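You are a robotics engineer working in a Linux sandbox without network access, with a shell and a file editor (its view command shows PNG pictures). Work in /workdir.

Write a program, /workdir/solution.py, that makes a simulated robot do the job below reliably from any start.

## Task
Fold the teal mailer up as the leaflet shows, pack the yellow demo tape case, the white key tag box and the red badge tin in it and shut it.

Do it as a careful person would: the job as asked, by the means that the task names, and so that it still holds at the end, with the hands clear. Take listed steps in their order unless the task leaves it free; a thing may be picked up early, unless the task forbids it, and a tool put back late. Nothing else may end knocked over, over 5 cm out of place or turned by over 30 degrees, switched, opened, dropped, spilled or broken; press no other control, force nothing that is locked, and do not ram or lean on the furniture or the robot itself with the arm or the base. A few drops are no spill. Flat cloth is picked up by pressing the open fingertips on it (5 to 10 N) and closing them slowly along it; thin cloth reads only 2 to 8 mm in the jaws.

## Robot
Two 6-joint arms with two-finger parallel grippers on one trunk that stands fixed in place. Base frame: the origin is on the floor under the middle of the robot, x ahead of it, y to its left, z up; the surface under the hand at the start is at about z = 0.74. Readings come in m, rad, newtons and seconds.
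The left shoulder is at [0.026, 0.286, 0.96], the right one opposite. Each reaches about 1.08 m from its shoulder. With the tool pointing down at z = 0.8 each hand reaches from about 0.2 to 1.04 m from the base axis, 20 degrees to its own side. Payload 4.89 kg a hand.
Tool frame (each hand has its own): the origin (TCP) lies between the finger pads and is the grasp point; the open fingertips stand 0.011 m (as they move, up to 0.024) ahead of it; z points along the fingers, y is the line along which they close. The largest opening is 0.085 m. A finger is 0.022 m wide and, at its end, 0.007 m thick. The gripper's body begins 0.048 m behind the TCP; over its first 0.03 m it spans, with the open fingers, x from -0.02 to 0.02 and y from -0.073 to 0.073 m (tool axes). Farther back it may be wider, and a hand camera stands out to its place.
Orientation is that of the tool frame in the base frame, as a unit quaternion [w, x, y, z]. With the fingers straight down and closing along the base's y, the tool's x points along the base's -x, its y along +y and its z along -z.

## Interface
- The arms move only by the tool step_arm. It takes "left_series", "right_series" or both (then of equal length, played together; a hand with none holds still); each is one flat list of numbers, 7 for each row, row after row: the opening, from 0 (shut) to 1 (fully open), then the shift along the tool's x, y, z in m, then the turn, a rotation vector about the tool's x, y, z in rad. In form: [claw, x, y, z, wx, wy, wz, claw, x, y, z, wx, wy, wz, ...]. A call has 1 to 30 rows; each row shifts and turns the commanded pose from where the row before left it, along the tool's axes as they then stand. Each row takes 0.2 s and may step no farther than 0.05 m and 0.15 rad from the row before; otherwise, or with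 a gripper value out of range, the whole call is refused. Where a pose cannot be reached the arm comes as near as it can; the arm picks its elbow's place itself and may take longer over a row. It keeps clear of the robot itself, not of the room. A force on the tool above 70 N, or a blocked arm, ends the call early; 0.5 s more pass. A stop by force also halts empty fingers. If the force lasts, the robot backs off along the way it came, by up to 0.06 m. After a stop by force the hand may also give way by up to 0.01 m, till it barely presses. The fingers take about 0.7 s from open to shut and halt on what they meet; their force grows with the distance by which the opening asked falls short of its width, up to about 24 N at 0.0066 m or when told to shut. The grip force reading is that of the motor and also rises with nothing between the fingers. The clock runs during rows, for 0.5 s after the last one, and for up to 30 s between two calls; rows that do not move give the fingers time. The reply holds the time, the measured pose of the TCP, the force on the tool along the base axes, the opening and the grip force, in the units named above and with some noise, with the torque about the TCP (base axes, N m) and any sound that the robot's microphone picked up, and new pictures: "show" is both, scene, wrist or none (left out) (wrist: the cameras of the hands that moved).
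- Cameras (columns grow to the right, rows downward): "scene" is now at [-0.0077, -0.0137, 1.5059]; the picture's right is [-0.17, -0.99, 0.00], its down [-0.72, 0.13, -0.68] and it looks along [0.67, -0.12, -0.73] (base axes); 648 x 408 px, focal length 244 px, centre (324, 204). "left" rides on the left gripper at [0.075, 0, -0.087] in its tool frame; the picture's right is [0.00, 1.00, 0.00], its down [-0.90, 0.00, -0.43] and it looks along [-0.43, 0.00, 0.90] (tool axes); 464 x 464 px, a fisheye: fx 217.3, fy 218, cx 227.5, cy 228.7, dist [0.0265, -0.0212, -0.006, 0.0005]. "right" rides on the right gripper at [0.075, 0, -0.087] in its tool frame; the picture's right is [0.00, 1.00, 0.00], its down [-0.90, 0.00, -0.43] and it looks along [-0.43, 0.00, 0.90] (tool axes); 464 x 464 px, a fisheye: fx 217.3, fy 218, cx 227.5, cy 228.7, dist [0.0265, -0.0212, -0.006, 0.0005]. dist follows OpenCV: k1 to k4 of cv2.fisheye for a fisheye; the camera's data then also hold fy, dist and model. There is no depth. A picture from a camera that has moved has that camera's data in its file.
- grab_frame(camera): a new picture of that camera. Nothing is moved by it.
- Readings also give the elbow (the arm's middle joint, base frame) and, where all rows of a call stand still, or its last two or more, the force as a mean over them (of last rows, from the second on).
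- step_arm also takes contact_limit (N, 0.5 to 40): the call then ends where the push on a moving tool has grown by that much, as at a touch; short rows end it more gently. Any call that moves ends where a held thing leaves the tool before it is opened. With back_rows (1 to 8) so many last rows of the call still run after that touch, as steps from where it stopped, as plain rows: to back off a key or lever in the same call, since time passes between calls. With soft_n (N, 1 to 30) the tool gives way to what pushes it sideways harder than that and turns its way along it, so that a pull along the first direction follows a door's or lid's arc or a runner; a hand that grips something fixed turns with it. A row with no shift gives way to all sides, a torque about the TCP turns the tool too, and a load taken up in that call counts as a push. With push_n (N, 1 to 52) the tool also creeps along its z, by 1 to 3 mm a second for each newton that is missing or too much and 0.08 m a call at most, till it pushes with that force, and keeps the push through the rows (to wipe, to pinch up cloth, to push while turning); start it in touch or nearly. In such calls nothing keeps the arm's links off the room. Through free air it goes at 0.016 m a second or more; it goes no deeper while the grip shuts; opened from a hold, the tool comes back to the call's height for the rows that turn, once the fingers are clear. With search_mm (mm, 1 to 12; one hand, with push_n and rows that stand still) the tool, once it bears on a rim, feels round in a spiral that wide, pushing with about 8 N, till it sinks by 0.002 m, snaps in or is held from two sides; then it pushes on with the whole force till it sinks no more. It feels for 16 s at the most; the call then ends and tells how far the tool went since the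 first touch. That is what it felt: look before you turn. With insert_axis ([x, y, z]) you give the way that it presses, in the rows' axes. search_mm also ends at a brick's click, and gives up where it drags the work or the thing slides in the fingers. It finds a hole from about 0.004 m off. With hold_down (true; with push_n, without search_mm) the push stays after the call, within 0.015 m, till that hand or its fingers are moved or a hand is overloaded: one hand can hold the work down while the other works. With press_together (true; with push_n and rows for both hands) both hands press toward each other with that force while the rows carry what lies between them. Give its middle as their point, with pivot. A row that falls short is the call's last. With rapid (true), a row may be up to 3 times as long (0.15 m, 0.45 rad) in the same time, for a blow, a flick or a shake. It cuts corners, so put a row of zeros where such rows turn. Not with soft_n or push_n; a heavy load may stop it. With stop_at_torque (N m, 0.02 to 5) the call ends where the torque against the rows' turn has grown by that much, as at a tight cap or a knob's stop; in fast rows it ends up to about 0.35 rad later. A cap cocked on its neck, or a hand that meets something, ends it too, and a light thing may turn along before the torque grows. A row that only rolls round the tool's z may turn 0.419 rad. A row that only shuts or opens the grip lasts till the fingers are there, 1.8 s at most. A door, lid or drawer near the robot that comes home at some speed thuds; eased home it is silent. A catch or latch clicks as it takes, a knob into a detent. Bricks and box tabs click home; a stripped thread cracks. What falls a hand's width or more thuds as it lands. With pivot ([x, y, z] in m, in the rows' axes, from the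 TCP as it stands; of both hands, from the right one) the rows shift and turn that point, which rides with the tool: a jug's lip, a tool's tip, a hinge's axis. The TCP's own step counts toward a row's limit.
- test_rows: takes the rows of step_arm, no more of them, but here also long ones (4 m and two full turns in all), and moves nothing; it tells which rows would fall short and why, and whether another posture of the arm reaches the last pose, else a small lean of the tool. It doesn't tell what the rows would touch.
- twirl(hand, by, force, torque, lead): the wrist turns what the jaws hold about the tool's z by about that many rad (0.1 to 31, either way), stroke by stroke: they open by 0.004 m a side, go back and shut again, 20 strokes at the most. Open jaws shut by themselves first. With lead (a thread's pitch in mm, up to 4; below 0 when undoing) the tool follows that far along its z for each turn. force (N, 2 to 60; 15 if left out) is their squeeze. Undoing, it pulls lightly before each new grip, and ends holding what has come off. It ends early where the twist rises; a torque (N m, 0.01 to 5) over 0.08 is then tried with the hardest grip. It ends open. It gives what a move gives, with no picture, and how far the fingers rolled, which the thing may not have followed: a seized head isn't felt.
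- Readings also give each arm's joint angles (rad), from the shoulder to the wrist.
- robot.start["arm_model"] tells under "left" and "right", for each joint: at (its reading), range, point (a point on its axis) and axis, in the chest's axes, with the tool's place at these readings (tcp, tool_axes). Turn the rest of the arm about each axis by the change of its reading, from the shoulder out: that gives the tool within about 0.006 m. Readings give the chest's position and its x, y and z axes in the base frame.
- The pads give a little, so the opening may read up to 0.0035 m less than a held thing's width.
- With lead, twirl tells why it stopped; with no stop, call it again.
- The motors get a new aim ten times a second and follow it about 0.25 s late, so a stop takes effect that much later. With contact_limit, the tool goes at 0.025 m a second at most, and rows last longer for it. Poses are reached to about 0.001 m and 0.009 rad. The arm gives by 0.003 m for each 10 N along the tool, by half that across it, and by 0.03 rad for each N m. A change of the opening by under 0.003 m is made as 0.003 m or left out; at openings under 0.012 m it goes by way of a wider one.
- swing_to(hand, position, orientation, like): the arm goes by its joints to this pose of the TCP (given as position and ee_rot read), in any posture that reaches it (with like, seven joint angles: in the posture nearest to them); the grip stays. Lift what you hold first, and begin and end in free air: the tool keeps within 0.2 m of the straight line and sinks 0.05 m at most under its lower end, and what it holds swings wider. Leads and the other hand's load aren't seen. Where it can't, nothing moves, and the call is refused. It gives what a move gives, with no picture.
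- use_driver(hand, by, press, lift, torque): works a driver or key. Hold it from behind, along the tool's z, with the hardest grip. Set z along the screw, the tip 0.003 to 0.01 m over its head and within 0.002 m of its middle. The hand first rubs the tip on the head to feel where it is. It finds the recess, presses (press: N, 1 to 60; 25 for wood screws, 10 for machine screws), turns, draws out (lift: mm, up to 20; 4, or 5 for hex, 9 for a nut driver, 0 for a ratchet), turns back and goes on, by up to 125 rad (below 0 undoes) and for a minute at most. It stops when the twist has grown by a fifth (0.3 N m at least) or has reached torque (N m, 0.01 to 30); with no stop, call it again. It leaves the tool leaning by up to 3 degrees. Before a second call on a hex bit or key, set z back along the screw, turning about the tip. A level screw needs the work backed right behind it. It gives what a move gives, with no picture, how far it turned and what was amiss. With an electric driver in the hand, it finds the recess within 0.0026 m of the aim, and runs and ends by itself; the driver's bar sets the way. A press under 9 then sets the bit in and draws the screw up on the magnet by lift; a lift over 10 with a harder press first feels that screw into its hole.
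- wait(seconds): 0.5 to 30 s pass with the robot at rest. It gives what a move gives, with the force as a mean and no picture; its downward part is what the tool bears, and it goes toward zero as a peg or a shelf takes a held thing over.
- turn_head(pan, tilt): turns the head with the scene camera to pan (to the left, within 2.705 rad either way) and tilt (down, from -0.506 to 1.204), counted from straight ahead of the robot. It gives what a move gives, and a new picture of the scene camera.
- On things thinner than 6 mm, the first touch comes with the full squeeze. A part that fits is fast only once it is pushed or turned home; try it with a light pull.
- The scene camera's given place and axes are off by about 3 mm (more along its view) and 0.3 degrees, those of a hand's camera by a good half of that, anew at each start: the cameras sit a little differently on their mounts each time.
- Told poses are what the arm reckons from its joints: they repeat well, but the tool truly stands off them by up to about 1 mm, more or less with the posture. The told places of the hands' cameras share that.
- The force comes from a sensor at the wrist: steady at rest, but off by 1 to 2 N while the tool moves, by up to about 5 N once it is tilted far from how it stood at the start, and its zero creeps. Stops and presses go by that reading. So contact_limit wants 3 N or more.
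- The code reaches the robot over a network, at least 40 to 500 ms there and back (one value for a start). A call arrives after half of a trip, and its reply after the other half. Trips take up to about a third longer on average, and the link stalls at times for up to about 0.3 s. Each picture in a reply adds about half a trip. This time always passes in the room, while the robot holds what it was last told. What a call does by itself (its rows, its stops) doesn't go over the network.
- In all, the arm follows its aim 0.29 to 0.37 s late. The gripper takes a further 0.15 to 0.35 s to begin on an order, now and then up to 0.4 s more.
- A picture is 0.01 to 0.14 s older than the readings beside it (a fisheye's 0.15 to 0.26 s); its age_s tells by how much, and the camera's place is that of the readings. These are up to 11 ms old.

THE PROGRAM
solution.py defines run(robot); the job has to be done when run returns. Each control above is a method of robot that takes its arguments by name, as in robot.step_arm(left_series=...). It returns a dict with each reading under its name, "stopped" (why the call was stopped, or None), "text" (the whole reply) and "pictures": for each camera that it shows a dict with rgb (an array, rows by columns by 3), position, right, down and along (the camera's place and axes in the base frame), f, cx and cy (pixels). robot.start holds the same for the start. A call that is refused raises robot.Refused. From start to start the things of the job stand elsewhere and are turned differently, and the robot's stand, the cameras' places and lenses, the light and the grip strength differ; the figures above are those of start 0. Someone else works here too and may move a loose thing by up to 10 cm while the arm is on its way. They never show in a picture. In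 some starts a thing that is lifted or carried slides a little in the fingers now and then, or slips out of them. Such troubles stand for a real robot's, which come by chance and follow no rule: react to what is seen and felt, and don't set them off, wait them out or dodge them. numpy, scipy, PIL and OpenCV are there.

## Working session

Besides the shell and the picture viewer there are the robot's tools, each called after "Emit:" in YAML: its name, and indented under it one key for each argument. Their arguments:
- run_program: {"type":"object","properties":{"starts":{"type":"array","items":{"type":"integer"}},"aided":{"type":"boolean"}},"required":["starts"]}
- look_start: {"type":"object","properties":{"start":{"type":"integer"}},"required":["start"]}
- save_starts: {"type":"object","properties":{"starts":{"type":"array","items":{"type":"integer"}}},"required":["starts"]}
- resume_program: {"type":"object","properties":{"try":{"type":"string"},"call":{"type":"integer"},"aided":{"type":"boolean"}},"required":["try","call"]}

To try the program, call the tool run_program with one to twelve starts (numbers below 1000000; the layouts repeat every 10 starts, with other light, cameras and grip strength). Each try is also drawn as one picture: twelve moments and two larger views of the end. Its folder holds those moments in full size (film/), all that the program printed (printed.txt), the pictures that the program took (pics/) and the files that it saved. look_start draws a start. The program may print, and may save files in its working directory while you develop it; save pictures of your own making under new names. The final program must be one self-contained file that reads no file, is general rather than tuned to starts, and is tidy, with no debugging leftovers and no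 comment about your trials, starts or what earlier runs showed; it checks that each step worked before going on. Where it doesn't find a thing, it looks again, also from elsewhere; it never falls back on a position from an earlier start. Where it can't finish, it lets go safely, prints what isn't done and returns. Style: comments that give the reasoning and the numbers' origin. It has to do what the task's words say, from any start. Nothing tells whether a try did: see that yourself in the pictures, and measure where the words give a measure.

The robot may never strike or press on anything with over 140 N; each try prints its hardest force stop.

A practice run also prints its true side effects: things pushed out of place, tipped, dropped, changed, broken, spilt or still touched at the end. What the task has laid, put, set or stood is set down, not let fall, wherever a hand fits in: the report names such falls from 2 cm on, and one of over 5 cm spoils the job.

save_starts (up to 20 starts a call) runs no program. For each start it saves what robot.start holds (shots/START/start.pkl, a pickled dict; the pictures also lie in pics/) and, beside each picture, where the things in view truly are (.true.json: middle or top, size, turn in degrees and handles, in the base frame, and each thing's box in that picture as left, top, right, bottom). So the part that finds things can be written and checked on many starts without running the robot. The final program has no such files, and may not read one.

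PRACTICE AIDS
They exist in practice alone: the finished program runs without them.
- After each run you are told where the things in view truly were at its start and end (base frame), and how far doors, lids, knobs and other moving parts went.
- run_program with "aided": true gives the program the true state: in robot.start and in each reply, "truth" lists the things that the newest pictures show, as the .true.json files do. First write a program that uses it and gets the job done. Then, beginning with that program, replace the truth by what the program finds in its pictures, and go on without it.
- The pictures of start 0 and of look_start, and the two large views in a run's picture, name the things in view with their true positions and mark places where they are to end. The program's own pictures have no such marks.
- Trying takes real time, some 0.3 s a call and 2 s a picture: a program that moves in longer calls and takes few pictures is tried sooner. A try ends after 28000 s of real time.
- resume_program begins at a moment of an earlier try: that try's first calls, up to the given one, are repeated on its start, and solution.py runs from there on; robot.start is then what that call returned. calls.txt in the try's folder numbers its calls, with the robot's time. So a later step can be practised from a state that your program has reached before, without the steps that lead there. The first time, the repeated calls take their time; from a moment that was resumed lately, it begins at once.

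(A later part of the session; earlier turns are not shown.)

```bash
cd /workdir && sed -n 421,830p src/d_job.py
```

```text
        """Ends with the jaws astride the wall, deep in the mailer and nearly shut."""
        s = hand.side
        crease = Crease((HALF_U * s, 0, CARD / 2), (s, 0, 0), UP)

        def axes(lean):
            return leaning_aside(lean, s)

        def lifting(angle):
            # The panel bows at its top crease while it pushes the ears in, so midway the finger stays further in.
            out = np.interp(angle, (10, 40, 70, 90), (133, 118, 118, 130))
            return crease.push(angle, out, axes(52 - 0.08 * angle), (0, np.clip(angle - 65, -45, 0), 0))

        def finger(u, w, lean, gap):
            """The pose with the inner finger's pad at (u, w)."""
            return Pose(vec(s * (u + gap / 2 * cos(lean)), 0, w - gap / 2 * sin(lean)), axes(lean), gap)

        if flat:
            under = (275, -55, 60), (262, -55, -24), (230, -52, -24)
            hand.go(*(Pose(vec(s * u, v, w), axes(52)) for u, v, w in under), step=25)
            hand.go(*map(lifting, range(0, 91, 10)), step=10)
            hand.go(finger(82, 132, 45, 0), finger(68, 125, 42, 0), finger(52, 112, 38, 0), step=8)
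            # The jaws open about the inner finger, so that the outer one comes to stand behind the outer wall.
            hand.go(*(finger(52, 112, 38, gap) for gap in (15, 30, 45, 60, 68)), step=8, rest=2)
        else:
            hand.go(finger(170, 150, 45, 76), finger(135, 85, 45, 76))
            hand.go(finger(95, 105, 45, 76), finger(52, 112, 38, 68), step=8)
        hand.go(finger(39, 94, 30, 68), finger(34, 74, 20, 68), step=6)
        hand.go(finger(33, 59, 12, 66), finger(37, 45, 5, 60), finger(41, 38, 0, 56), step=5)
        # The inner finger follows the inner wall's lower edge down and outward, the outer one keeps its place.
        down = (52, 33), (48, 28), (44, 24), (40, 20), (36, 17), (33, 15)
        hand.go(*(finger(97 - gap, w, 0, gap) for gap, w in down), rest=2)
        home = (28, 16), (24, 18), (20, 20), (16, 20), (12, 19)
        hand.go(*(finger(96 - gap, w, 0, gap) for gap, w in home for _ in range(3)))

    # ---- packing

    def contents(self, frame=None):
        return [Lying((frame or self.frame).moved(*offset), size) for offset, size in self.packed.values()]

    def walls(self):
        """The open mailer as solids: its four walls, the lid with its wings, and the flap."""
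        parts = [(0, -HALF_V, (187, 3, 74)), (-WALL_U, 0, (12, 118, 74)), (WALL_U, 0, (12, 118, 74)),
                 (0, HALF_V + 3, (187, 9, 74)), (0, HALF_V + 3, (160, 9, 252))]
        return [Lying(self.frame.moved(u, v), size) for u, v, size in parts] + [
            Lying(self.frame.moved(0, HALF_V + 3, 76), (288, 9, 105))]

    def holds(self, frame):
        """Whether a place lies within the mailer's walls."""
        return Lying(self.frame, (170, 118, 0)).covers(frame.origin)

    def level_under(self, point):
        supports = [Lying(self.frame, (170, 118, CARD)), self.board, *self.contents()]
        return max([self.frame.origin[2]] + [lying.top() for lying in supports if lying.covers(point)])

    def look_inside(self):
        """Views into the mailer from its left, where neither the lid nor the standing case is in the way."""
        hand, views = self.left, []
        beside = Pose(vec(-220, -15, 150), leaning(15, 180))
        if hand.pose.tip[0] < -150:
            hand.go(beside)
        for u in (-20, 30):
            hand.go(replace(beside, tip=vec(u, -12, 105)))
            views += self.arms.look(hand)
        hand.go(beside)
        return views

    def look_at(self, area):
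        """One slanting view cannot tell a standing case from one that lies flat; a second from above can."""
        hand, views = self.left, []
        hand.go(hand.pose.shifted(0, 0, max(0, HIGH - 40 - hand.pose.tip[2])))
        for aside in ((-110, -110 if area.origin[1] > 50 else 110), (0, 0)):
            away = area.origin[:2] + aside - hand.first_axis
            post = hand.first_axis + unit(away) * min(np.linalg.norm(away), 820)    # its reach at this height
            hand.go(Pose(HIGH * UP, tool(UP), OPEN, Frame(*post, area.origin[2], -90)))
            views += self.arms.look(hand)
        return views

    def stray(self, view):
        """A frame on the mailer's floor where there is something besides the packed things, or None."""
        for lying in self.contents():
            view.disregard(lying)
        floor, grain = self.frame.moved(0, 0, CARD + 10), 2
        uncovered = view.plan(np.float32(view.teal < -0.5), floor, (80, 50), grain)
        share, frame = peak(patch(uncovered, 30 / grain, 30 / grain), floor, grain)
        return frame.moved(0, 0, -10) if share > 0.8 else None

    def find(self, thing):
        """Looks for a thing where it was last seen, then in and round the mailer and the board.

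        Returns the views that show it; none if it lies in the mailer so askew that only its presence is seen."""
        places = [self.last_seen[thing].frame] if thing in self.last_seen else []
        places += [self.board.frame, *(self.frame.moved(u, v) for u, v in ((0, 0), (-170, -70), (-170, 170))),
                   *(self.board.frame.moved(u, v) for u, v in ((0, -190), (-150, 0)))]
        for place in places:
            if inside := self.holds(place):
                views = self.look_inside()
                areas = [self.frame.moved(0, 0, CARD)] + [lying.frame.moved(0, 0, lying.size[2])
                                                          for lying in self.contents() if lying.size[2] < 30]
            else:
                areas = [Frame(*place.origin[:2], self.level_under(place.origin), -90)]
                views = self.look_at(areas[0])
            certainty, lying = best_of(thing.search(views, area, (90, 60) if inside else (170, 170)) for area in areas)
            seen = lying.frame.origin
            if certainty > SURE and self.edge.from_base(seen)[1] > 0:
                # Seen from the camera, the thing slides along the line of sight as its level is put right.
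                sight = seen - views[-1].place
                spot = seen + sight * (self.level_under(seen) - seen[2]) / sight[2]
                self.last_seen[thing] = Lying(Frame(*spot, lying.frame.yaw), lying.size)
                return views
            if inside and (spot := self.stray(views[-1])):
                self.last_seen[thing] = Lying(spot, lying.size)
                return []
        raise Trouble('it is not to be seen')

    def grasps(self, lying):
        """The ways to take a thing, each as the thing turned so that the jaws close along its u, and the pose.

        The jaws' links, 145 mm across when wide open, fit into the mailer only lengthwise. So the key box is taken
        by its length, which leaves the front of the mailer to the case."""
        (length, width, height), turned = lying.size, self.frame.offset(lying.frame)[3]
        if length == width:
            size, yaws = lying.size, np.arange(-120, 90, 30)
        elif length < OPEN - 8:
            size, yaws = lying.size, turned + vec(0, 180)
        else:
            size, yaws = (width, length, height), turned + vec(90, -90)
        # Leaning gives reach, and keeps the hand's body off the upright lid.
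        for lean, yaw in itertools.product((16, 28) if size[0] < 30 else (8,), sorted(wrap(yaws, -180), key=abs)):
            if -150 < yaw < 85:     # from beyond these the wrist's travel would not last to the mailer
                frame = Frame(*lying.frame.origin, self.frame.yaw + yaw)
                gap = min(OPEN, size[0] + (12 if self.holds(frame) else 24))
                yield Lying(frame, size), Pose(vec(0, 0, max(4, height - 20)), leaning(lean), gap, frame)

    @staticmethod
    def clearance(pose, solids):
        points = pose.frame.to_base(pose.hull())
        return min((solid.distance(points) for solid in solids), default=np.inf)

    def choose_grasp(self, thing):
        """The thing as it would be held and the grasp with the most room, or None if the hand cannot get at it."""
        others = [lying for other, lying in self.last_seen.items() if other is not thing and other not in self.packed]
        solids, best = self.walls() + self.contents() + others, None
        most = -3 if self.holds(self.last_seen[thing].frame) else 0     # the mailer gives way to a finger's graze
        for held, grasp in self.grasps(self.last_seen[thing]):
            room = min(10, *(self.clearance(grasp.backed(by), solids) for by in (0, 50, 100)))
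            if room > most and self.left.reaches(grasp.backed(100), grasp):
                most, best = room, (held, grasp)
        return best

    def choose_spot(self, held, grasp):
        """Where to set a thing down, midway between the side walls: its v, the height of its support and its turn.

        The case stands along the front, short of where the flap comes down; the flat things are stacked behind it.
        A case that has fallen flat goes in lengthwise, against the back wall."""
        width, length, height = held.size
        yaw, depth = (-90, width) if width < 30 else (0, length)
        wish = -28 if width < 30 else 19
        places = range(round(depth / 2) - 46, 54 - round(depth / 2)) or [5]
        for v in sorted(places, key=lambda v: abs(v - wish)):
            spot = Lying(self.frame.moved(0, v, CARD, yaw), held.size)
            under = max((other for other in self.contents() if spot.overlaps(other)), key=Lying.top, default=None)
            floor = under.top() - self.frame.origin[2] if under else CARD
            hand = replace(grasp, gap=width + 9, frame=self.frame.moved(0, v, floor, yaw))
            if (floor + height < LID_HINGE and (not under or under.covers(spot.frame.origin, -4))
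                    and self.clearance(hand, self.contents()) > 2):
                return v, floor, yaw
        raise Trouble('there is no room for it in the mailer')

    def pack(self, thing):
        """Ends when the thing is seen in the mailer. One that slips is taken again, wherever the hand fits in."""
        hand, set_down = self.left, False
        for _ in range(7):
            views = self.find(thing)
            self.watch_mailer()
            lying = self.last_seen[thing]
            choice = views and not (set_down and self.holds(lying.frame)) and self.choose_grasp(thing)
            if not choice:
                if not self.holds(lying.frame):
                    raise Trouble('the hand cannot get at it')
                self.packed[thing] = self.frame.offset(lying.frame), lying.size
                return
            try:
                if taken := self.pick_up(thing, views, *choice):
                    self.put_in(*taken)
                    set_down = True
                    self.last_seen[thing] = replace(lying, frame=self.frame)
            except Slipped:
                self.last_seen[thing] = replace(lying, frame=self.frame.moved(*hand.pose.tip[:2]))
                hand.gripping = False
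                hand.go(hand.pose.opened(0).backed(80))
        raise Trouble('it keeps getting away')

    def pick_up(self, thing, views, held, grasp):
        """Returns the thing as held and the grasp, or None if it was not there to be taken."""
        hand, near = self.left, grasp.backed(95 - grasp.tip[2] / 2)
        hand.go(near.shifted(0, 0, HIGH - 40 - near.tip[2]), near)
        if not self.holds(held.frame):
            certainty, self.last_seen[thing] = thing.refine(views + self.arms.look(hand), self.last_seen[thing])
            if certainty < SURE or not (choice := self.choose_grasp(thing)):
                return None
            held, grasp = choice
        hand.go(grasp.backed(held.size[2] - grasp.tip[2] + 15), step=20)
        if hand.feel(grasp, 5, step=5):
            # Just short of the goal it is the support that was met; higher up, the thing itself.
            short = held.frame.from_base(self.frame.to_base(hand.pose.tip))[2] - grasp.tip[2]
            hand.go(hand.pose.backed(3))
            if short > 8:
                hand.go(hand.pose.backed(80))
                return None
        if hand.grip(held.size[0]):
            return held, grasp
        hand.release(grasp.gap)
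        hand.go(hand.pose.backed(80))
        return None

    def watch_mailer(self):
        """The idle right hand keeps track of the mailer, which nothing holds during packing."""
        self.inspect(hands=[self.right])

    def put_in(self, held, grasp):
        hand, (v, floor, yaw) = self.left, self.choose_spot(held, grasp)

        def carrying(u, v, bottom):
            return replace(grasp, frame=self.frame.moved(u, v, bottom, yaw))

        # The way leads round the lid's left wing, with the thing 25 mm above the walls.
        hand.go(hand.pose.shifted(0, 0, 40), step=20)
        way = [hand.pose.shifted(0, 0, 60 - self.frame.offset(held.frame)[2])]
        if not self.holds(held.frame):
            aside = min(-240, way[0].tip[0])
            way += [replace(way[0], tip=vec(aside, *way[0].tip[1:])), carrying(aside, -15, 100)]
        hand.go(*way, step=30)
        self.watch_mailer()
        hand.go(carrying(0, min(v, 0) - 5 * (v > 0), 100), step=30)
        self.watch_mailer()
        for place in (v, v + 8, v - 8):
            hand.go(carrying(0, place - 4 * (place > 10), 88), step=12, rest=1)
            if not hand.feel(carrying(0, place, floor + 12), 5, step=5):
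                hand.feel(carrying(0, place, floor - 8), 3)
            # A thing that has slid down in the fingers lands a little early; on a wall or the case, 35 mm or more.
            if hand.pose.tip[2] - grasp.tip[2] < floor + 28:
                break
        else:
            raise Trouble('it does not go down into the mailer')
        hand.release(held.size[0] + 9)
        hand.go(hand.pose.backed(100 - 0.6 * grasp.tip[2]), step=15)

    # ---- the lid

    def fold_lid_panels(self):
        self.left.go(self.lookout(self.left).shifted(0, 0, 30))
        self.inspect()
        for hand in self.hands:
            self.fold(f'{hand.name} wing', 88, 72, lambda: self.overbend_wing(hand))
        self.fold('flap', 40, 24, self.bend_flap)
        self.leave_wall(self.left)

    def overbend_wing(self, hand):
        self.take_side_wall(self.arms.other(hand))
        s = hand.side
        crease, axes = Crease((82 * s, HALF_V, 118), (s, 0, 0), FRONT), leaning_aside(60, s)

        def at(angle, off=0):
            return crease.push(angle, 45, axes, off=off)

        behind = at(-5, 8)
        hand.go(Pose(vec(230 * s, 0, 150), axes), Pose(vec(210 * s, behind.tip[1], 140), axes), behind)
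        hand.go(*map(at, (0, 15, 30)), step=6)
        hand.go(*map(at, (*range(45, 151, 15), 158)), step=8, rest=2)
        self.arms.wait(SET_TIME)
        hand.go(*map(at, range(143, 70, -15)), Pose(vec(150 * s, 10, 130), axes), step=10)

    @staticmethod
    def flap_crease(lid):
        return vec(0, HALF_V, LID_HINGE) + LID_DEPTH * slanted(lid)

    def bend_flap(self):
        """The flap is bent only so far that it rests at 40 degrees: its spring is what keeps the lid shut."""
        self.take_side_wall(self.left)
        hand, angle = self.right, max(0, self.folds.get('flap', 0))

        def at(angle, out=42, gap=38):
            place = self.flap_crease(0) + out * slanted(angle) + (40, 0, 0)
            return Pose(place, tool(slanted(angle), vec(1, 0, 0)), gap)

        hand.go(replace(at(0), tip=vec(200, -20, 290)), at(angle, 105))
        hand.go(at(angle), step=15)
        if hand.grip(CARD):
            with contextlib.suppress(Slipped):      # the look that follows tells how far the flap has come
                hand.go(*map(at, np.linspace(angle, 80, 17)), rest=1)
                self.arms.wait(5)
                hand.go(*map(at, range(75, 39, -5)))
        hand.release(30)
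        hand.go(hand.pose.backed(58), step=15)
        hand.go(replace(hand.pose, tip=vec(200, -30, 270)))

    def square_up(self):
        """The flap has only 7 mm to spare between the front wall and the case, so the mailer's place has to be exact.

        Two fingers push it there, leaning outward so as to pass under a flap that hangs in front."""
        wall, push = Crease((0, -HALF_V, CARD / 2), FRONT, UP), 8

        def at(hand, off):
            return wall.push(90, 18, tool((0.85 * hand.side, -0.25, 1)), (70 * hand.side, 0, 0), off)

        self.arms.go({hand: [at(hand, 14).shifted(120 * hand.side, 0, 130), at(hand, 14).backed(70), at(hand, 14)]
                      for hand in self.hands})
        self.arms.go({hand: [at(hand, -push)] for hand in self.hands}, step=3, rest=3)
        self.arms.frame = self.frame.moved(0, push)
        self.arms.go({hand: [at(hand, 14), at(hand, 14).backed(70), at(hand, 14).shifted(120 * hand.side, 0, 130)]
                      for hand in self.hands})

    def shut_lid(self):
        rests = 0, 40
        for _ in range(3):
            self.tuck_flap(*rests)
            # A flap that has come down outside the front wall lets the lid spring half open.
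            self.tell_apart(self.hands, ('lid', 'flap'), (85, 90), (46, 60))
            self.inspect()
            if self.folds['lid'] > 68:
                self.folds['flap'] = 90
                self.fold('lid', 89, 84, self.press_lid)
                return
            rests = self.folds['lid'], 60
        raise Trouble('the flap does not go into the mailer')

    def tuck_flap(self, lid_rest, flap_rest):
        """Open jaws astride the corner of lid and flap hold the flap tucked in and swing the lid down."""
        hand, camera, tucked = self.right, vec(1, 0, 0), 114

        def astride(lid, flap, slack=0):
            """The near finger on the flap, but 8 mm over the front wall, and the far finger `slack` off the lid."""
            lean = np.interp(lid, (25, 60, 74), (0, 25, 12))
            jaws, on_lid, on_flap, corner = outward(lean), outward(lid), outward(lid + flap), self.flap_crease(lid)
            near = (corner + min(45, corner[2] - 82) * slanted(lid + flap)
                    + on_flap * (CARD / 2 + 7.5 * max(0, jaws @ on_flap)))
            gap = min(70, ((corner - near) @ on_lid + CARD / 2) / (jaws @ on_lid) + slack)
            return Pose(near + jaws * gap / 2, tool(slanted(lean), camera), gap)

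        def by_far_finger(place, gap=78):
            return Pose(place - outward(12) * gap / 2, tool(slanted(12), camera), gap)

        start = astride(lid_rest, flap_rest, 14).backed(25)
        for _ in range(3):
            self.square_up()
            squared = self.frame
            hand.go(replace(start, tip=vec(200, -20, 290)), start.shifted(0, -20, 50))
            self.inspect(hands=[self.left])
            if self.frame is squared:
                break
            self.inspect()
        # Left free, the mailer would slide away from the jaws. It is held down by the outer edge of its left wall.
        on_wall = Pose(vec(-99, -35, 84), leaning(25, 180))
        self.left.go(on_wall.shifted(-40, 0, 40), on_wall)
        if self.left.feel(on_wall.shifted(0, 0, -20)):
            self.left.press(15)
        # The lid gives by 8 degrees as the flap is bent under it. Beyond 40 the flap would catch on the front wall.
        lid = min(lid_rest + 8, 40)
        hand.go(start)
        hand.go(*(astride(np.interp(flap - flap_rest, (0, 30), (lid_rest + 2, lid)), flap, 14)
                  for flap in np.linspace(flap_rest, 110, 8)),
                astride(lid + 1, tucked, 6), astride(lid + 2, tucked), step=6, rest=3)
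        # The flap's tip enters the mailer at 55 degrees. The hand then rocks back, till the tip is 25 mm deep.
        swing = np.arange(74, lid + 4, -3)[::-1]
        hand.go(*(astride(angle, np.interp(angle, (64, 74), (tucked, 106))) for angle in swing), step=4, rest=1)
        # The near finger leaves the flap to the front wall, and the far one takes the lid down.
        far = hand.pose.tip + outward(12) * hand.gap / 2
        hand.go(*(by_far_finger(far, gap) for gap in np.linspace(hand.gap, 78, 6)), rest=2)
        hand.feel(by_far_finger(vec(0, far[1], 77)), 20, step=4)
        hand.go(hand.pose.shifted(0, 0, 130), step=15)

    def press_lid(self):
        hand, on_lid = self.right, Pose(vec(0, -40, 92), tool(UP))
        hand.go(on_lid.shifted(0, 0, 100))
        if not hand.feel(on_lid, 10, step=5):
            hand.feel(on_lid.shifted(0, 0, -24), 10)
        height = hand.pose.tip[2]
        self.arms.wait(SET_TIME)
        hand.go(hand.pose.shifted(0, 0, 16), step=4)
        hand.go(on_lid.shifted(0, 0, 100))
        # The shut lid is felt at 75.5 mm; a wing or the flap caught on something would hold it higher.
        if height > 80:
            raise Trouble('something holds the lid up')

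    def let_go(self):
        """Sets down what is carried, lets go of what is held and takes the hands clear."""
        for hand in self.hands:
            try:
                if hand.held > 12:
                    hand.feel(hand.pose.shifted(0, 0, -hand.pose.tip[2]), step=5)
                if hand.gripping:
                    hand.release(hand.gap + 15)
                hand.go(hand.pose.backed(70), step=15)
                hand.go(hand.pose.shifted(0, 0, max(0, HIGH - 60 - hand.pose.tip[2])))
            except Trouble as trouble:
                print(f'The {hand.name} hand stays where it is: {trouble}.')


def run(robot):
    job = Job(robot)
    steps = job.steps()
    for number, (name, step) in enumerate(steps):
        try:
            step()
        except Trouble as trouble:
            print(f'Could not {name}: {trouble}.')
            print('Not done:', '; '.join(name for name, _ in steps[number:]))
            job.let_go()
            return
    print('The mailer is folded, packed and shut.')
```

```bash
cd /workdir && sed -n 200,266p runs/070_start60/log.txt | cut -c1-260; cat runs/070_start60/truth.txt | cut -c1-300 | head -40
```

```text
#227 t495 l [-307.4  -39.9  289.1] F [-0.3  0.1 -0.1] gap 85.1 
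  V #229 search white key tag box 1.10 err [-0.7 -3.7  0.5 -2. ] (74, 40, 17) tilt 0 2.9s
#230 t500 r [215.8  60.3 160.3] F [-1.4  1.6 -0.4] 
  V #232 mailer True match 0.97 seen err [0.5 2.  0.  0.2] used [1.  1.  0.  0.8] Bwall 89/89.3, lid 2/0.5 0.1s
#234 t505 l [-295.3  -47.   105.4] F [-0.4 -0.1  0.6] gap 85.1 
  V #236 refine white key tag box 1.11 err [ 1.6 -2.6  0.5  0. ] (74, 40, 17) tilt 0 0.5s
#238 t509 l [-304.1  -40.2   41.7] F [-0.2 -0.   0.4] gap 85.1 
#239 t511 l [-308.4  -39.1   13.1] F [-0.1 -0.   0.2] gap 85.1 
#240 t513 l [-308.2  -39.1   13.3] F [-0.4  0.5  0.2] gap 72.5 
     ~ truth white key tag box [649. 110. 757.] -> [649. 111. 797.] -27.0 tilt 0
#241 t514 l [-308.4  -39.2   52.7] F [-0.3  0.3 -1.1] gap 72.5 
     ~ truth white key tag box [649. 111. 797.] -> [674. 108. 848.] -90.0 tilt 1
#242 t517 l [-308.   -15.5  103.8] F [-0.4  0.2 -0.3] gap 72.5 
#243 t518 r [215.8  60.3 160.2] F [-1.5  1.4 -0.5] 
  V #245 mailer True match 0.97 seen err [ 0.5  3.   0.  -0.4] used [1.  1.  0.  0.8] Bwall 89/89.3, lid 2/0.5 0.1s
     ~ truth white key tag box [674. 108. 848.] -> [675. -10. 755.] -101.0 tilt 10
#246 t522 l [-132.2   -8.6   94.7] F [-0.5  0.4  0.4] gap 10.0 heard: thud ; stopped in row 7 (left hand): the held thing left the tool
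#248 t524 l [-131.6  -20.8  183.1] F [-0.8  0.6  0.2] 
#249 t525 l [-131.9  -20.7  240. ] F [-0.4  0.6  0. ] 
#250 t527 l [-241.5 -119.6  279.6] F [-0.4  0.8 -0.4] gap 85.1 
#253 t531 l [-132.8   -9.3  280.4] F [-0.1  0.5  0.1] gap 85.1 
  V #255 search white key tag box 0.89 err [ 1.3 -0.  -6.5 -1. ] (74, 40, 17) tilt 10 3.1s
#256 t536 r [215.8  60.3 160.3] F [-1.7  1.4  0.2] 
  V #258 mailer True match 0.97 seen err [ 1.   3.   0.  -0.4] used [1.  1.  0.  0.8] Bwall 89/89.3, lid 2/0.5 0.1s
#260 t540 l [-193.1  -22.8   96.1] F [-0.1  0.7  1. ] gap 85.1 
  V #262 refine white key tag box 0.96 err [ 3.5 -1.3 -6.5 -7. ] (74, 40, 17) tilt 10 0.4s
#264 t544 l [-190.7  -11.6   32.4] F [-0.9  0.4  0.8] gap 85.1 
#265 t546 l [-189.8   -8.6    9.8] F [-0.3  0.1  1.6] gap 85.1 stopped in row 6 (left hand): TOUCH
#266 t547 l [-190.3   -9.5   12.8] F [-0.9  0.4  0.1] gap 85.1 
#267 t549 l [-190.1   -9.3   13.8] F [-1.3  0.2 -0.4] gap 77.7 
#268 t550 l [-190.2   -9.2   12.7] F [-0.4 -0.   0.5] gap 85.1 
#269 t552 l [-193.3  -20.1   92. ] F [-0.2  0.3 -0.3] gap 85.1 
#270 t554 l [-194.3  -19.   239.8] F [0.1 0.9 0.2] gap 85.1 
#271 t555 l [-299.2 -118.4  279.6] F [-0.4  0.9  0.2] gap 85.1 
#274 t558 l [-189.9   -7.6  279.5] F [-0.8  0.2  0.2] gap 85.1 
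  V #276 search white key tag box 0.98 err [ 0.2 -1.2 -6.5 -1. ] (74, 40, 17) tilt 10 2.8s
#277 t563 r [215.8  60.4 160.3] F [-1.2  1.2 -0.5] 
  V #279 mailer True match 0.97 seen err [-0.   1.5  0.  -0.2] used [1.  1.  0.  0.8] Bwall 89/89.3, lid 1/0.5 0.1s
#281 t567 l [-192.7  -23.5   96. ] F [-0.   0.4  1. ] gap 85.1 
  V #283 refine white key tag box 0.90 err [ 3.  -0.5 -6.5 -6. ] (74, 40, 17) tilt 10 0.4s
#285 t571 l [-191.7  -11.8   31.5] F [-0.2  1.5  0.6] gap 85.1 
#286 t573 l [-191.1   -8.5    9.9] F [-0.5 -0.1  1.3] gap 85.1 stopped in row 6 (left hand): TOUCH
#287 t574 l [-191.4   -9.7   12.9] F [-0.8  0.3  0.2] gap 85.1 
#288 t576 l [-191.5   -9.1   13.3] F [-0.9  0.7 -0.4] gap 76.2 
     ~ truth white key tag box [677.  -8. 756.] -> [677.  -8. 797.] -100.0 tilt 10
#289 t577 l [-191.2   -9.3   53.5] F [-0.3  0.4  0.3] gap 76.2 
     ~ truth white key tag box [677.  -8. 797.] -> [671.  41. 847.] -85.0 tilt 10
#290 t579 l [-240.6  -15.3  104.3] F [-0.2  0.9  0.6] gap 76.2 
#291 t580 r [215.9  60.4 160.2] F [-2.   1.  -0.5] 
  V #293 mailer True match 0.97 seen err [ 0.5  1.   0.  -0.2] used [1.  1.  0.  0.8] Bwall 89/89.3, lid 1/0.5 0.1s
     ~ truth white key tag box [671.  41. 847.] -> [ 679. -200.  848.] -85.0 tilt 10
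#294 t584 l [  0.   -5.9 105.1] F [-1.   0.5  0.3] gap 76.2 
#295 t585 r [216.1  60.4 160.3] F [-2.   1.5 -0.5] 
  V #297 mailer True match 0.93 seen err [-0.   0.5  0.   0. ] used [1.  1.  0.  0.8] Bwall 89/89.3, lid 1/0.5 0.1s
     ~ truth white key tag box [ 680. -200.  848.] -> [ 699. -200.  836.] -85.0 tilt 10
#298 t588 l [ 0.5 14.4 93.1] F [-0.1  0.7  0. ] gap 76.2 
     ~ truth white key tag box [ 699. -200.  836.] -> [ 703. -201.  763.] -85.0 tilt 10
#299 t592 l [ 0.6 18.4 19.6] F [-0.7  1.   0.2] gap 76.2 
#300 t593 l [ 0.8 18.1 15. ] F [-0.6  0.3  1. ] gap 76.2 stopped in row 5 (left hand): TOUCH
#301 t595 l [ 0.9 18.6 14.5] F [-0.4 -0.   0.1] gap 83.6 
#302 t597 l [ -0.    4.9 111.2] F [-0.3  0.6  0.1] gap 83.6 
#303 t601 l [-20.1 -11.6 104.5] F [0.4 1.3 0.1] 
#306 t603 l [ 29.9 -11.7 104.7] F [-0.4  1.2  0.6] 
#309 t608 l [-219.4  -15.   149.9] F [-0.   1.1  0. ] 
  V #309 search white key tag box 1.27 err [-1.   0.2  0.3 -0.2] (74, 40, 17) tilt 0 2.4s
#310 t611 r [215.8  60.5 160.3] F [-1.2  1.5 -0.6] 
  V #312 mailer True match 0.92 seen err [ 0.5  2.   0.  -0.2] used [1.  1.  0.  0.8] Bwall 89/89.3, lid 1/-0.1 0.1s
{"n": 3, "pos": [0.6749, 0.1794, 1.1181], "T": {"teal mailer": {"name": "teal mailer", "centre": [0.67, -0.254, 0.741], "size": [0.186, 0.118, 0.003], "yaw": -77.0, "tilt": 0, "foot_top_z": [0.74, 0.743]}, "yellow demo tape case": {"name": "yellow demo tape case", "centre": [0.84, 0.075, 0.783], "si
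{"n": 4, "pos": [0.6758, -0.1806, 1.1199], "T": {"teal mailer": {"name": "teal mailer", "centre": [0.67, -0.254, 0.741], "size": [0.186, 0.118, 0.003], "yaw": -77.0, "tilt": 0, "foot_top_z": [0.74, 0.743]}, "yellow demo tape case": {"name": "yellow demo tape case", "centre": [0.84, 0.075, 0.783], "s
{"n": 7, "pos": [0.627, -0.1009, 0.9532], "T": {"teal mailer": {"name": "teal mailer", "centre": [0.67, -0.254, 0.741], "size": [0.186, 0.118, 0.003], "yaw": -77.0, "tilt": 0, "foot_top_z": [0.74, 0.743]}, "yellow demo tape case": {"name": "yellow demo tape case", "centre": [0.84, 0.075, 0.783], "si
{"n": 8, "pos": [0.7095, -0.413, 0.9627], "T": {"teal mailer": {"name": "teal mailer", "centre": [0.67, -0.254, 0.741], "size": [0.186, 0.118, 0.003], "yaw": -77.0, "tilt": 0, "foot_top_z": [0.74, 0.743]}, "yellow demo tape case": {"name": "yellow demo tape case", "centre": [0.84, 0.075, 0.783], "si
{"n": 13, "pos": [0.6265, -0.1007, 0.8436], "T": {"teal mailer": {"name": "teal mailer", "centre": [0.67, -0.254, 0.741], "size": [0.186, 0.118, 0.003], "yaw": -77.0, "tilt": 0, "foot_top_z": [0.74, 0.743]}, "yellow demo tape case": {"name": "yellow demo tape case", "centre": [0.84, 0.075, 0.783], "
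{"n": 14, "pos": [0.7125, -0.4117, 0.8521], "T": {"teal mailer": {"name": "teal mailer", "centre": [0.67, -0.254, 0.741], "size": [0.186, 0.118, 0.003], "yaw": -77.0, "tilt": 0, "foot_top_z": [0.74, 0.743]}, "yellow demo tape case": {"name": "yellow demo tape case", "centre": [0.84, 0.075, 0.783], "
{"n": 18, "pos": [0.5794, -0.1115, 0.9522], "T": {"teal mailer": {"name": "teal mailer", "centre": [0.589, -0.27, 0.742], "size": [0.186, 0.118, 0.003], "yaw": -90.0, "tilt": 0, "foot_top_z": [0.74, 0.743]}, "yellow demo tape case": {"name": "yellow demo tape case", "centre": [0.84, 0.075, 0.783], "
{"n": 19, "pos": [0.5904, -0.4301, 0.9621], "T": {"teal mailer": {"name": "teal mailer", "centre": [0.589, -0.27, 0.742], "size": [0.186, 0.118, 0.003], "yaw": -90.0, "tilt": 0, "foot_top_z": [0.74, 0.743]}, "yellow demo tape case": {"name": "yellow demo tape case", "centre": [0.84, 0.075, 0.783], "
{"n": 46, "pos": [0.5756, -0.0158, 1.0037], "T": {"teal mailer": {"name": "teal mailer", "centre": [0.587, -0.269, 0.741], "size": [0.186, 0.118, 0.003], "yaw": -89.0, "tilt": 0, "foot_top_z": [0.74, 0.743]}, "yellow demo tape case": {"name": "yellow demo tape case", "centre": [0.84, 0.075, 0.783], 
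{"n": 47, "pos": [0.5754, -0.5282, 1.0065], "T": {"teal mailer": {"name": "teal mailer", "centre": [0.587, -0.269, 0.741], "size": [0.186, 0.118, 0.003], "yaw": -89.0, "tilt": 0, "foot_top_z": [0.74, 0.743]}, "yellow demo tape case": {"name": "yellow demo tape case", "centre": [0.84, 0.075, 0.783], 
{"n": 68, "pos": [0.5646, -0.0147, 1.004], "T": {"teal mailer": {"name": "teal mailer", "centre": [0.592, -0.27, 0.741], "size": [0.186, 0.118, 0.003], "yaw": -90.0, "tilt": 0, "foot_top_z": [0.74, 0.743]}, "yellow demo tape case": {"name": "yellow demo tape case", "centre": [0.84, 0.075, 0.783], "s
{"n": 69, "pos": [0.5774, -0.5264, 1.0039], "T": {"teal mailer": {"name": "teal mailer", "centre": [0.592, -0.27, 0.741], "size": [0.186, 0.118, 0.003], "yaw": -90.0, "tilt": 0, "foot_top_z": [0.74, 0.743]}, "yellow demo tape case": {"name": "yellow demo tape case", "centre": [0.84, 0.075, 0.783], "
{"n": 75, "pos": [0.5789, -0.5282, 1.0043], "T": {"teal mailer": {"name": "teal mailer", "centre": [0.594, -0.27, 0.742], "size": [0.186, 0.118, 0.003], "yaw": -90.0, "tilt": 0, "foot_top_z": [0.74, 0.743]}, "yellow demo tape case": {"name": "yellow demo tape case", "centre": [0.84, 0.075, 0.783], "
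{"n": 82, "pos": [0.5778, -0.5283, 1.0039], "T": {"teal mailer": {"name": "teal mailer", "centre": [0.594, -0.27, 0.742], "size": [0.186, 0.118, 0.003], "yaw": -90.0, "tilt": 0, "foot_top_z": [0.74, 0.743]}, "yellow demo tape case": {"name": "yellow demo tape case", "centre": [0.84, 0.075, 0.783], "
{"n": 89, "pos": [0.5782, -0.5278, 1.0045], "T": {"teal mailer": {"name": "teal mailer", "centre": [0.594, -0.27, 0.742], "size": [0.186, 0.118, 0.003], "yaw": -90.0, "tilt": 0, "foot_top_z": [0.74, 0.743]}, "yellow demo tape case": {"name": "yellow demo tape case", "centre": [0.84, 0.075, 0.783], "
{"n": 95, "pos": [0.5775, -0.0156, 1.0043], "T": {"teal mailer": {"name": "teal mailer", "centre": [0.594, -0.27, 0.741], "size": [0.186, 0.118, 0.003], "yaw": -90.0, "tilt": 0, "foot_top_z": [0.74, 0.743]}, "yellow demo tape case": {"name": "yellow demo tape case", "centre": [0.84, 0.075, 0.783], "
{"n": 96, "pos": [0.5781, -0.5278, 1.0045], "T": {"teal mailer": {"name": "teal mailer", "centre": [0.594, -0.27, 0.741], "size": [0.186, 0.118, 0.003], "yaw": -90.0, "tilt": 0, "foot_top_z": [0.74, 0.743]}, "yellow demo tape case": {"name": "yellow demo tape case", "centre": [0.84, 0.075, 0.783], "
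{"n": 102, "pos": [0.5786, -0.015, 1.0043], "T": {"teal mailer": {"name": "teal mailer", "centre": [0.594, -0.27, 0.742], "size": [0.186, 0.118, 0.003], "yaw": -90.0, "tilt": 0, "foot_top_z": [0.74, 0.744]}, "yellow demo tape case": {"name": "yellow demo tape case", "centre": [0.84, 0.075, 0.783], "
{"n": 109, "pos": [0.5786, -0.014, 1.0042], "T": {"teal mailer": {"name": "teal mailer", "centre": [0.593, -0.27, 0.742], "size": [0.186, 0.118, 0.003], "yaw": -90.0, "tilt": 0, "foot_top_z": [0.74, 0.744]}, "yellow demo tape case": {"name": "yellow demo tape case", "centre": [0.84, 0.075, 0.783], "
{"n": 116, "pos": [0.5787, -0.0142, 1.0042], "T": {"teal mailer": {"name": "teal mailer", "centre": [0.593, -0.27, 0.742], "size": [0.186, 0.118, 0.003], "yaw": -90.0, "tilt": 0, "foot_top_z": [0.74, 0.744]}, "yellow demo tape case": {"name": "yellow demo tape case", "centre": [0.84, 0.075, 0.783], 
{"n": 133, "pos": [0.5551, -0.0152, 1.0038], "T": {"teal mailer": {"name": "teal mailer", "centre": [0.568, -0.269, 0.742], "size": [0.186, 0.118, 0.003], "yaw": -90.0, "tilt": 0, "foot_top_z": [0.74, 0.744]}, "yellow demo tape case": {"name": "yellow demo tape case", "centre": [0.84, 0.075, 0.783],
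{"n": 144, "pos": [0.5549, -0.0144, 1.0028], "T": {"teal mailer": {"name": "teal mailer", "centre": [0.568, -0.27, 0.741], "size": [0.186, 0.118, 0.003], "yaw": -90.0, "tilt": 0, "foot_top_z": [0.74, 0.743]}, "yellow demo tape case": {"name": "yellow demo tape case", "centre": [0.84, 0.075, 0.783], 
{"n": 145, "pos": [0.5511, -0.5257, 1.0056], "T": {"teal mailer": {"name": "teal mailer", "centre": [0.568, -0.27, 0.741], "size": [0.186, 0.118, 0.003], "yaw": -90.0, "tilt": 0, "foot_top_z": [0.74, 0.743]}, "yellow demo tape case": {"name": "yellow demo tape case", "centre": [0.84, 0.075, 0.783], 
{"n": 151, "pos": [0.5525, -0.5254, 1.0056], "T": {"teal mailer": {"name": "teal mailer", "centre": [0.567, -0.27, 0.742], "size": [0.186, 0.118, 0.003], "yaw": -90.0, "tilt": 0, "foot_top_z": [0.74, 0.743]}, "yellow demo tape case": {"name": "yellow demo tape case", "centre": [0.84, 0.075, 0.783], 
{"n": 166, "pos": [0.5506, -0.5249, 1.0056], "T": {"teal mailer": {"name": "teal mailer", "centre": [0.568, -0.27, 0.742], "size": [0.186, 0.118, 0.003], "yaw": -91.0, "tilt": 0, "foot_top_z": [0.74, 0.744]}, "yellow demo tape case": {"name": "yellow demo tape case", "centre": [0.84, 0.075, 0.783], 
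{"n": 179, "pos": [0.6737, 0.0563, 1.0039], "T": {"teal mailer": {"name": "teal mailer", "centre": [0.685, -0.199, 0.741], "size": [0.186, 0.118, 0.003], "yaw": -91.0, "tilt": 0, "foot_top_z": [0.74, 0.743]}, "yellow demo tape case": {"name": "yellow demo tape case", "centre": [0.84, 0.075, 0.783], 
{"n": 180, "pos": [0.6697, -0.456, 1.0048], "T": {"teal mailer": {"name": "teal mailer", "centre": [0.685, -0.199, 0.741], "size": [0.186, 0.118, 0.003], "yaw": -91.0, "tilt": 0, "foot_top_z": [0.74, 0.743]}, "yellow demo tape case": {"name": "yellow demo tape case", "centre": [0.84, 0.075, 0.783], 
{"n": 184, "pos": [0.6544, -0.0412, 1.1272], "T": {"teal mailer": {"name": "teal mailer", "centre": [0.685, -0.199, 0.741], "size": [0.186, 0.118, 0.003], "yaw": -91.0, "tilt": 0, "foot_top_z": [0.74, 0.743]}, "yellow demo tape case": {"name": "yellow demo tape case", "centre": [0.84, 0.075, 0.783],
{"n": 187, "pos": [0.735, 0.082, 1.127], "T": {"teal mailer": {"name": "teal mailer", "centre": [0.685, -0.199, 0.741], "size": [0.186, 0.118, 0.003], "yaw": -91.0, "tilt": 0, "foot_top_z": [0.74, 0.743]}, "yellow demo tape case": {"name": "yellow demo tape case", "centre": [0.84, 0.075, 0.783], "si
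{"n": 190, "pos": [0.6708, -0.457, 1.0046], "T": {"teal mailer": {"name": "teal mailer", "centre": [0.685, -0.199, 0.741], "size": [0.186, 0.118, 0.003], "yaw": -91.0, "tilt": 0, "foot_top_z": [0.74, 0.743]}, "yellow demo tape case": {"name": "yellow demo tape case", "centre": [0.84, 0.075, 0.783], 
{"n": 194, "pos": [0.8446, 0.1941, 0.9506], "T": {"teal mailer": {"name": "teal mailer", "centre": [0.685, -0.199, 0.741], "size": [0.186, 0.118, 0.003], "yaw": -91.0, "tilt": 0, "foot_top_z": [0.74, 0.743]}, "yellow demo tape case": {"name": "yellow demo tape case", "centre": [0.84, 0.075, 0.783], 
{"n": 203, "pos": [0.6708, -0.4569, 1.0045], "T": {"teal mailer": {"name": "teal mailer", "centre": [0.685, -0.199, 0.741], "size": [0.186, 0.118, 0.003], "yaw": -91.0, "tilt": 0, "foot_top_z": [0.74, 0.743]}, "yellow demo tape case": {"name": "yellow demo tape case", "centre": [0.674, 0.077, 0.875]
{"n": 207, "pos": [0.671, -0.4567, 1.0045], "T": {"teal mailer": {"name": "teal mailer", "centre": [0.685, -0.199, 0.741], "size": [0.186, 0.118, 0.003], "yaw": -91.0, "tilt": 0, "foot_top_z": [0.74, 0.743]}, "yellow demo tape case": {"name": "yellow demo tape case", "centre": [0.657, -0.198, 0.873]
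{"n": 215, "pos": [0.6745, -0.0791, 0.9335], "T": {"teal mailer": {"name": "teal mailer", "centre": [0.685, -0.199, 0.741], "size": [0.186, 0.118, 0.003], "yaw": -91.0, "tilt": 0, "foot_top_z": [0.74, 0.743]}, "yellow demo tape case": {"name": "yellow demo tape case", "centre": [0.658, -0.198, 0.777
{"n": 218, "pos": [0.674, -0.1285, 0.9325], "T": {"teal mailer": {"name": "teal mailer", "centre": [0.685, -0.199, 0.741], "size": [0.186, 0.118, 0.003], "yaw": -91.0, "tilt": 0, "foot_top_z": [0.74, 0.743]}, "yellow demo tape case": {"name": "yellow demo tape case", "centre": [0.658, -0.198, 0.777]
{"n": 222, "pos": [0.671, -0.4567, 1.0046], "T": {"teal mailer": {"name": "teal mailer", "centre": [0.685, -0.199, 0.741], "size": [0.186, 0.118, 0.003], "yaw": -91.0, "tilt": 0, "foot_top_z": [0.74, 0.743]}, "yellow demo tape case": {"name": "yellow demo tape case", "centre": [0.658, -0.198, 0.777]
{"n": 226, "pos": [0.4621, -0.0043, 1.1275], "T": {"teal mailer": {"name": "teal mailer", "centre": [0.685, -0.199, 0.741], "size": [0.186, 0.118, 0.003], "yaw": -91.0, "tilt": 0, "foot_top_z": [0.74, 0.743]}, "yellow demo tape case": {"name": "yellow demo tape case", "centre": [0.658, -0.198, 0.777
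{"n": 229, "pos": [0.5726, 0.1065, 1.1276], "T": {"teal mailer": {"name": "teal mailer", "centre": [0.685, -0.199, 0.741], "size": [0.186, 0.118, 0.003], "yaw": -91.0, "tilt": 0, "foot_top_z": [0.74, 0.743]}, "yellow demo tape case": {"name": "yellow demo tape case", "centre": [0.658, -0.198, 0.777]
{"n": 232, "pos": [0.671, -0.4567, 1.0046], "T": {"teal mailer": {"name": "teal mailer", "centre": [0.685, -0.199, 0.741], "size": [0.186, 0.118, 0.003], "yaw": -91.0, "tilt": 0, "foot_top_z": [0.74, 0.743]}, "yellow demo tape case": {"name": "yellow demo tape case", "centre": [0.658, -0.198, 0.777]
{"n": 236, "pos": [0.5983, 0.0178, 0.9326], "T": {"teal mailer": {"name": "teal mailer", "centre": [0.685, -0.199, 0.741], "size": [0.186, 0.118, 0.003], "yaw": -91.0, "tilt": 0, "foot_top_z": [0.74, 0.743]}, "yellow demo tape case": {"name": "yellow demo tape case", "centre": [0.658, -0.198, 0.777]
```

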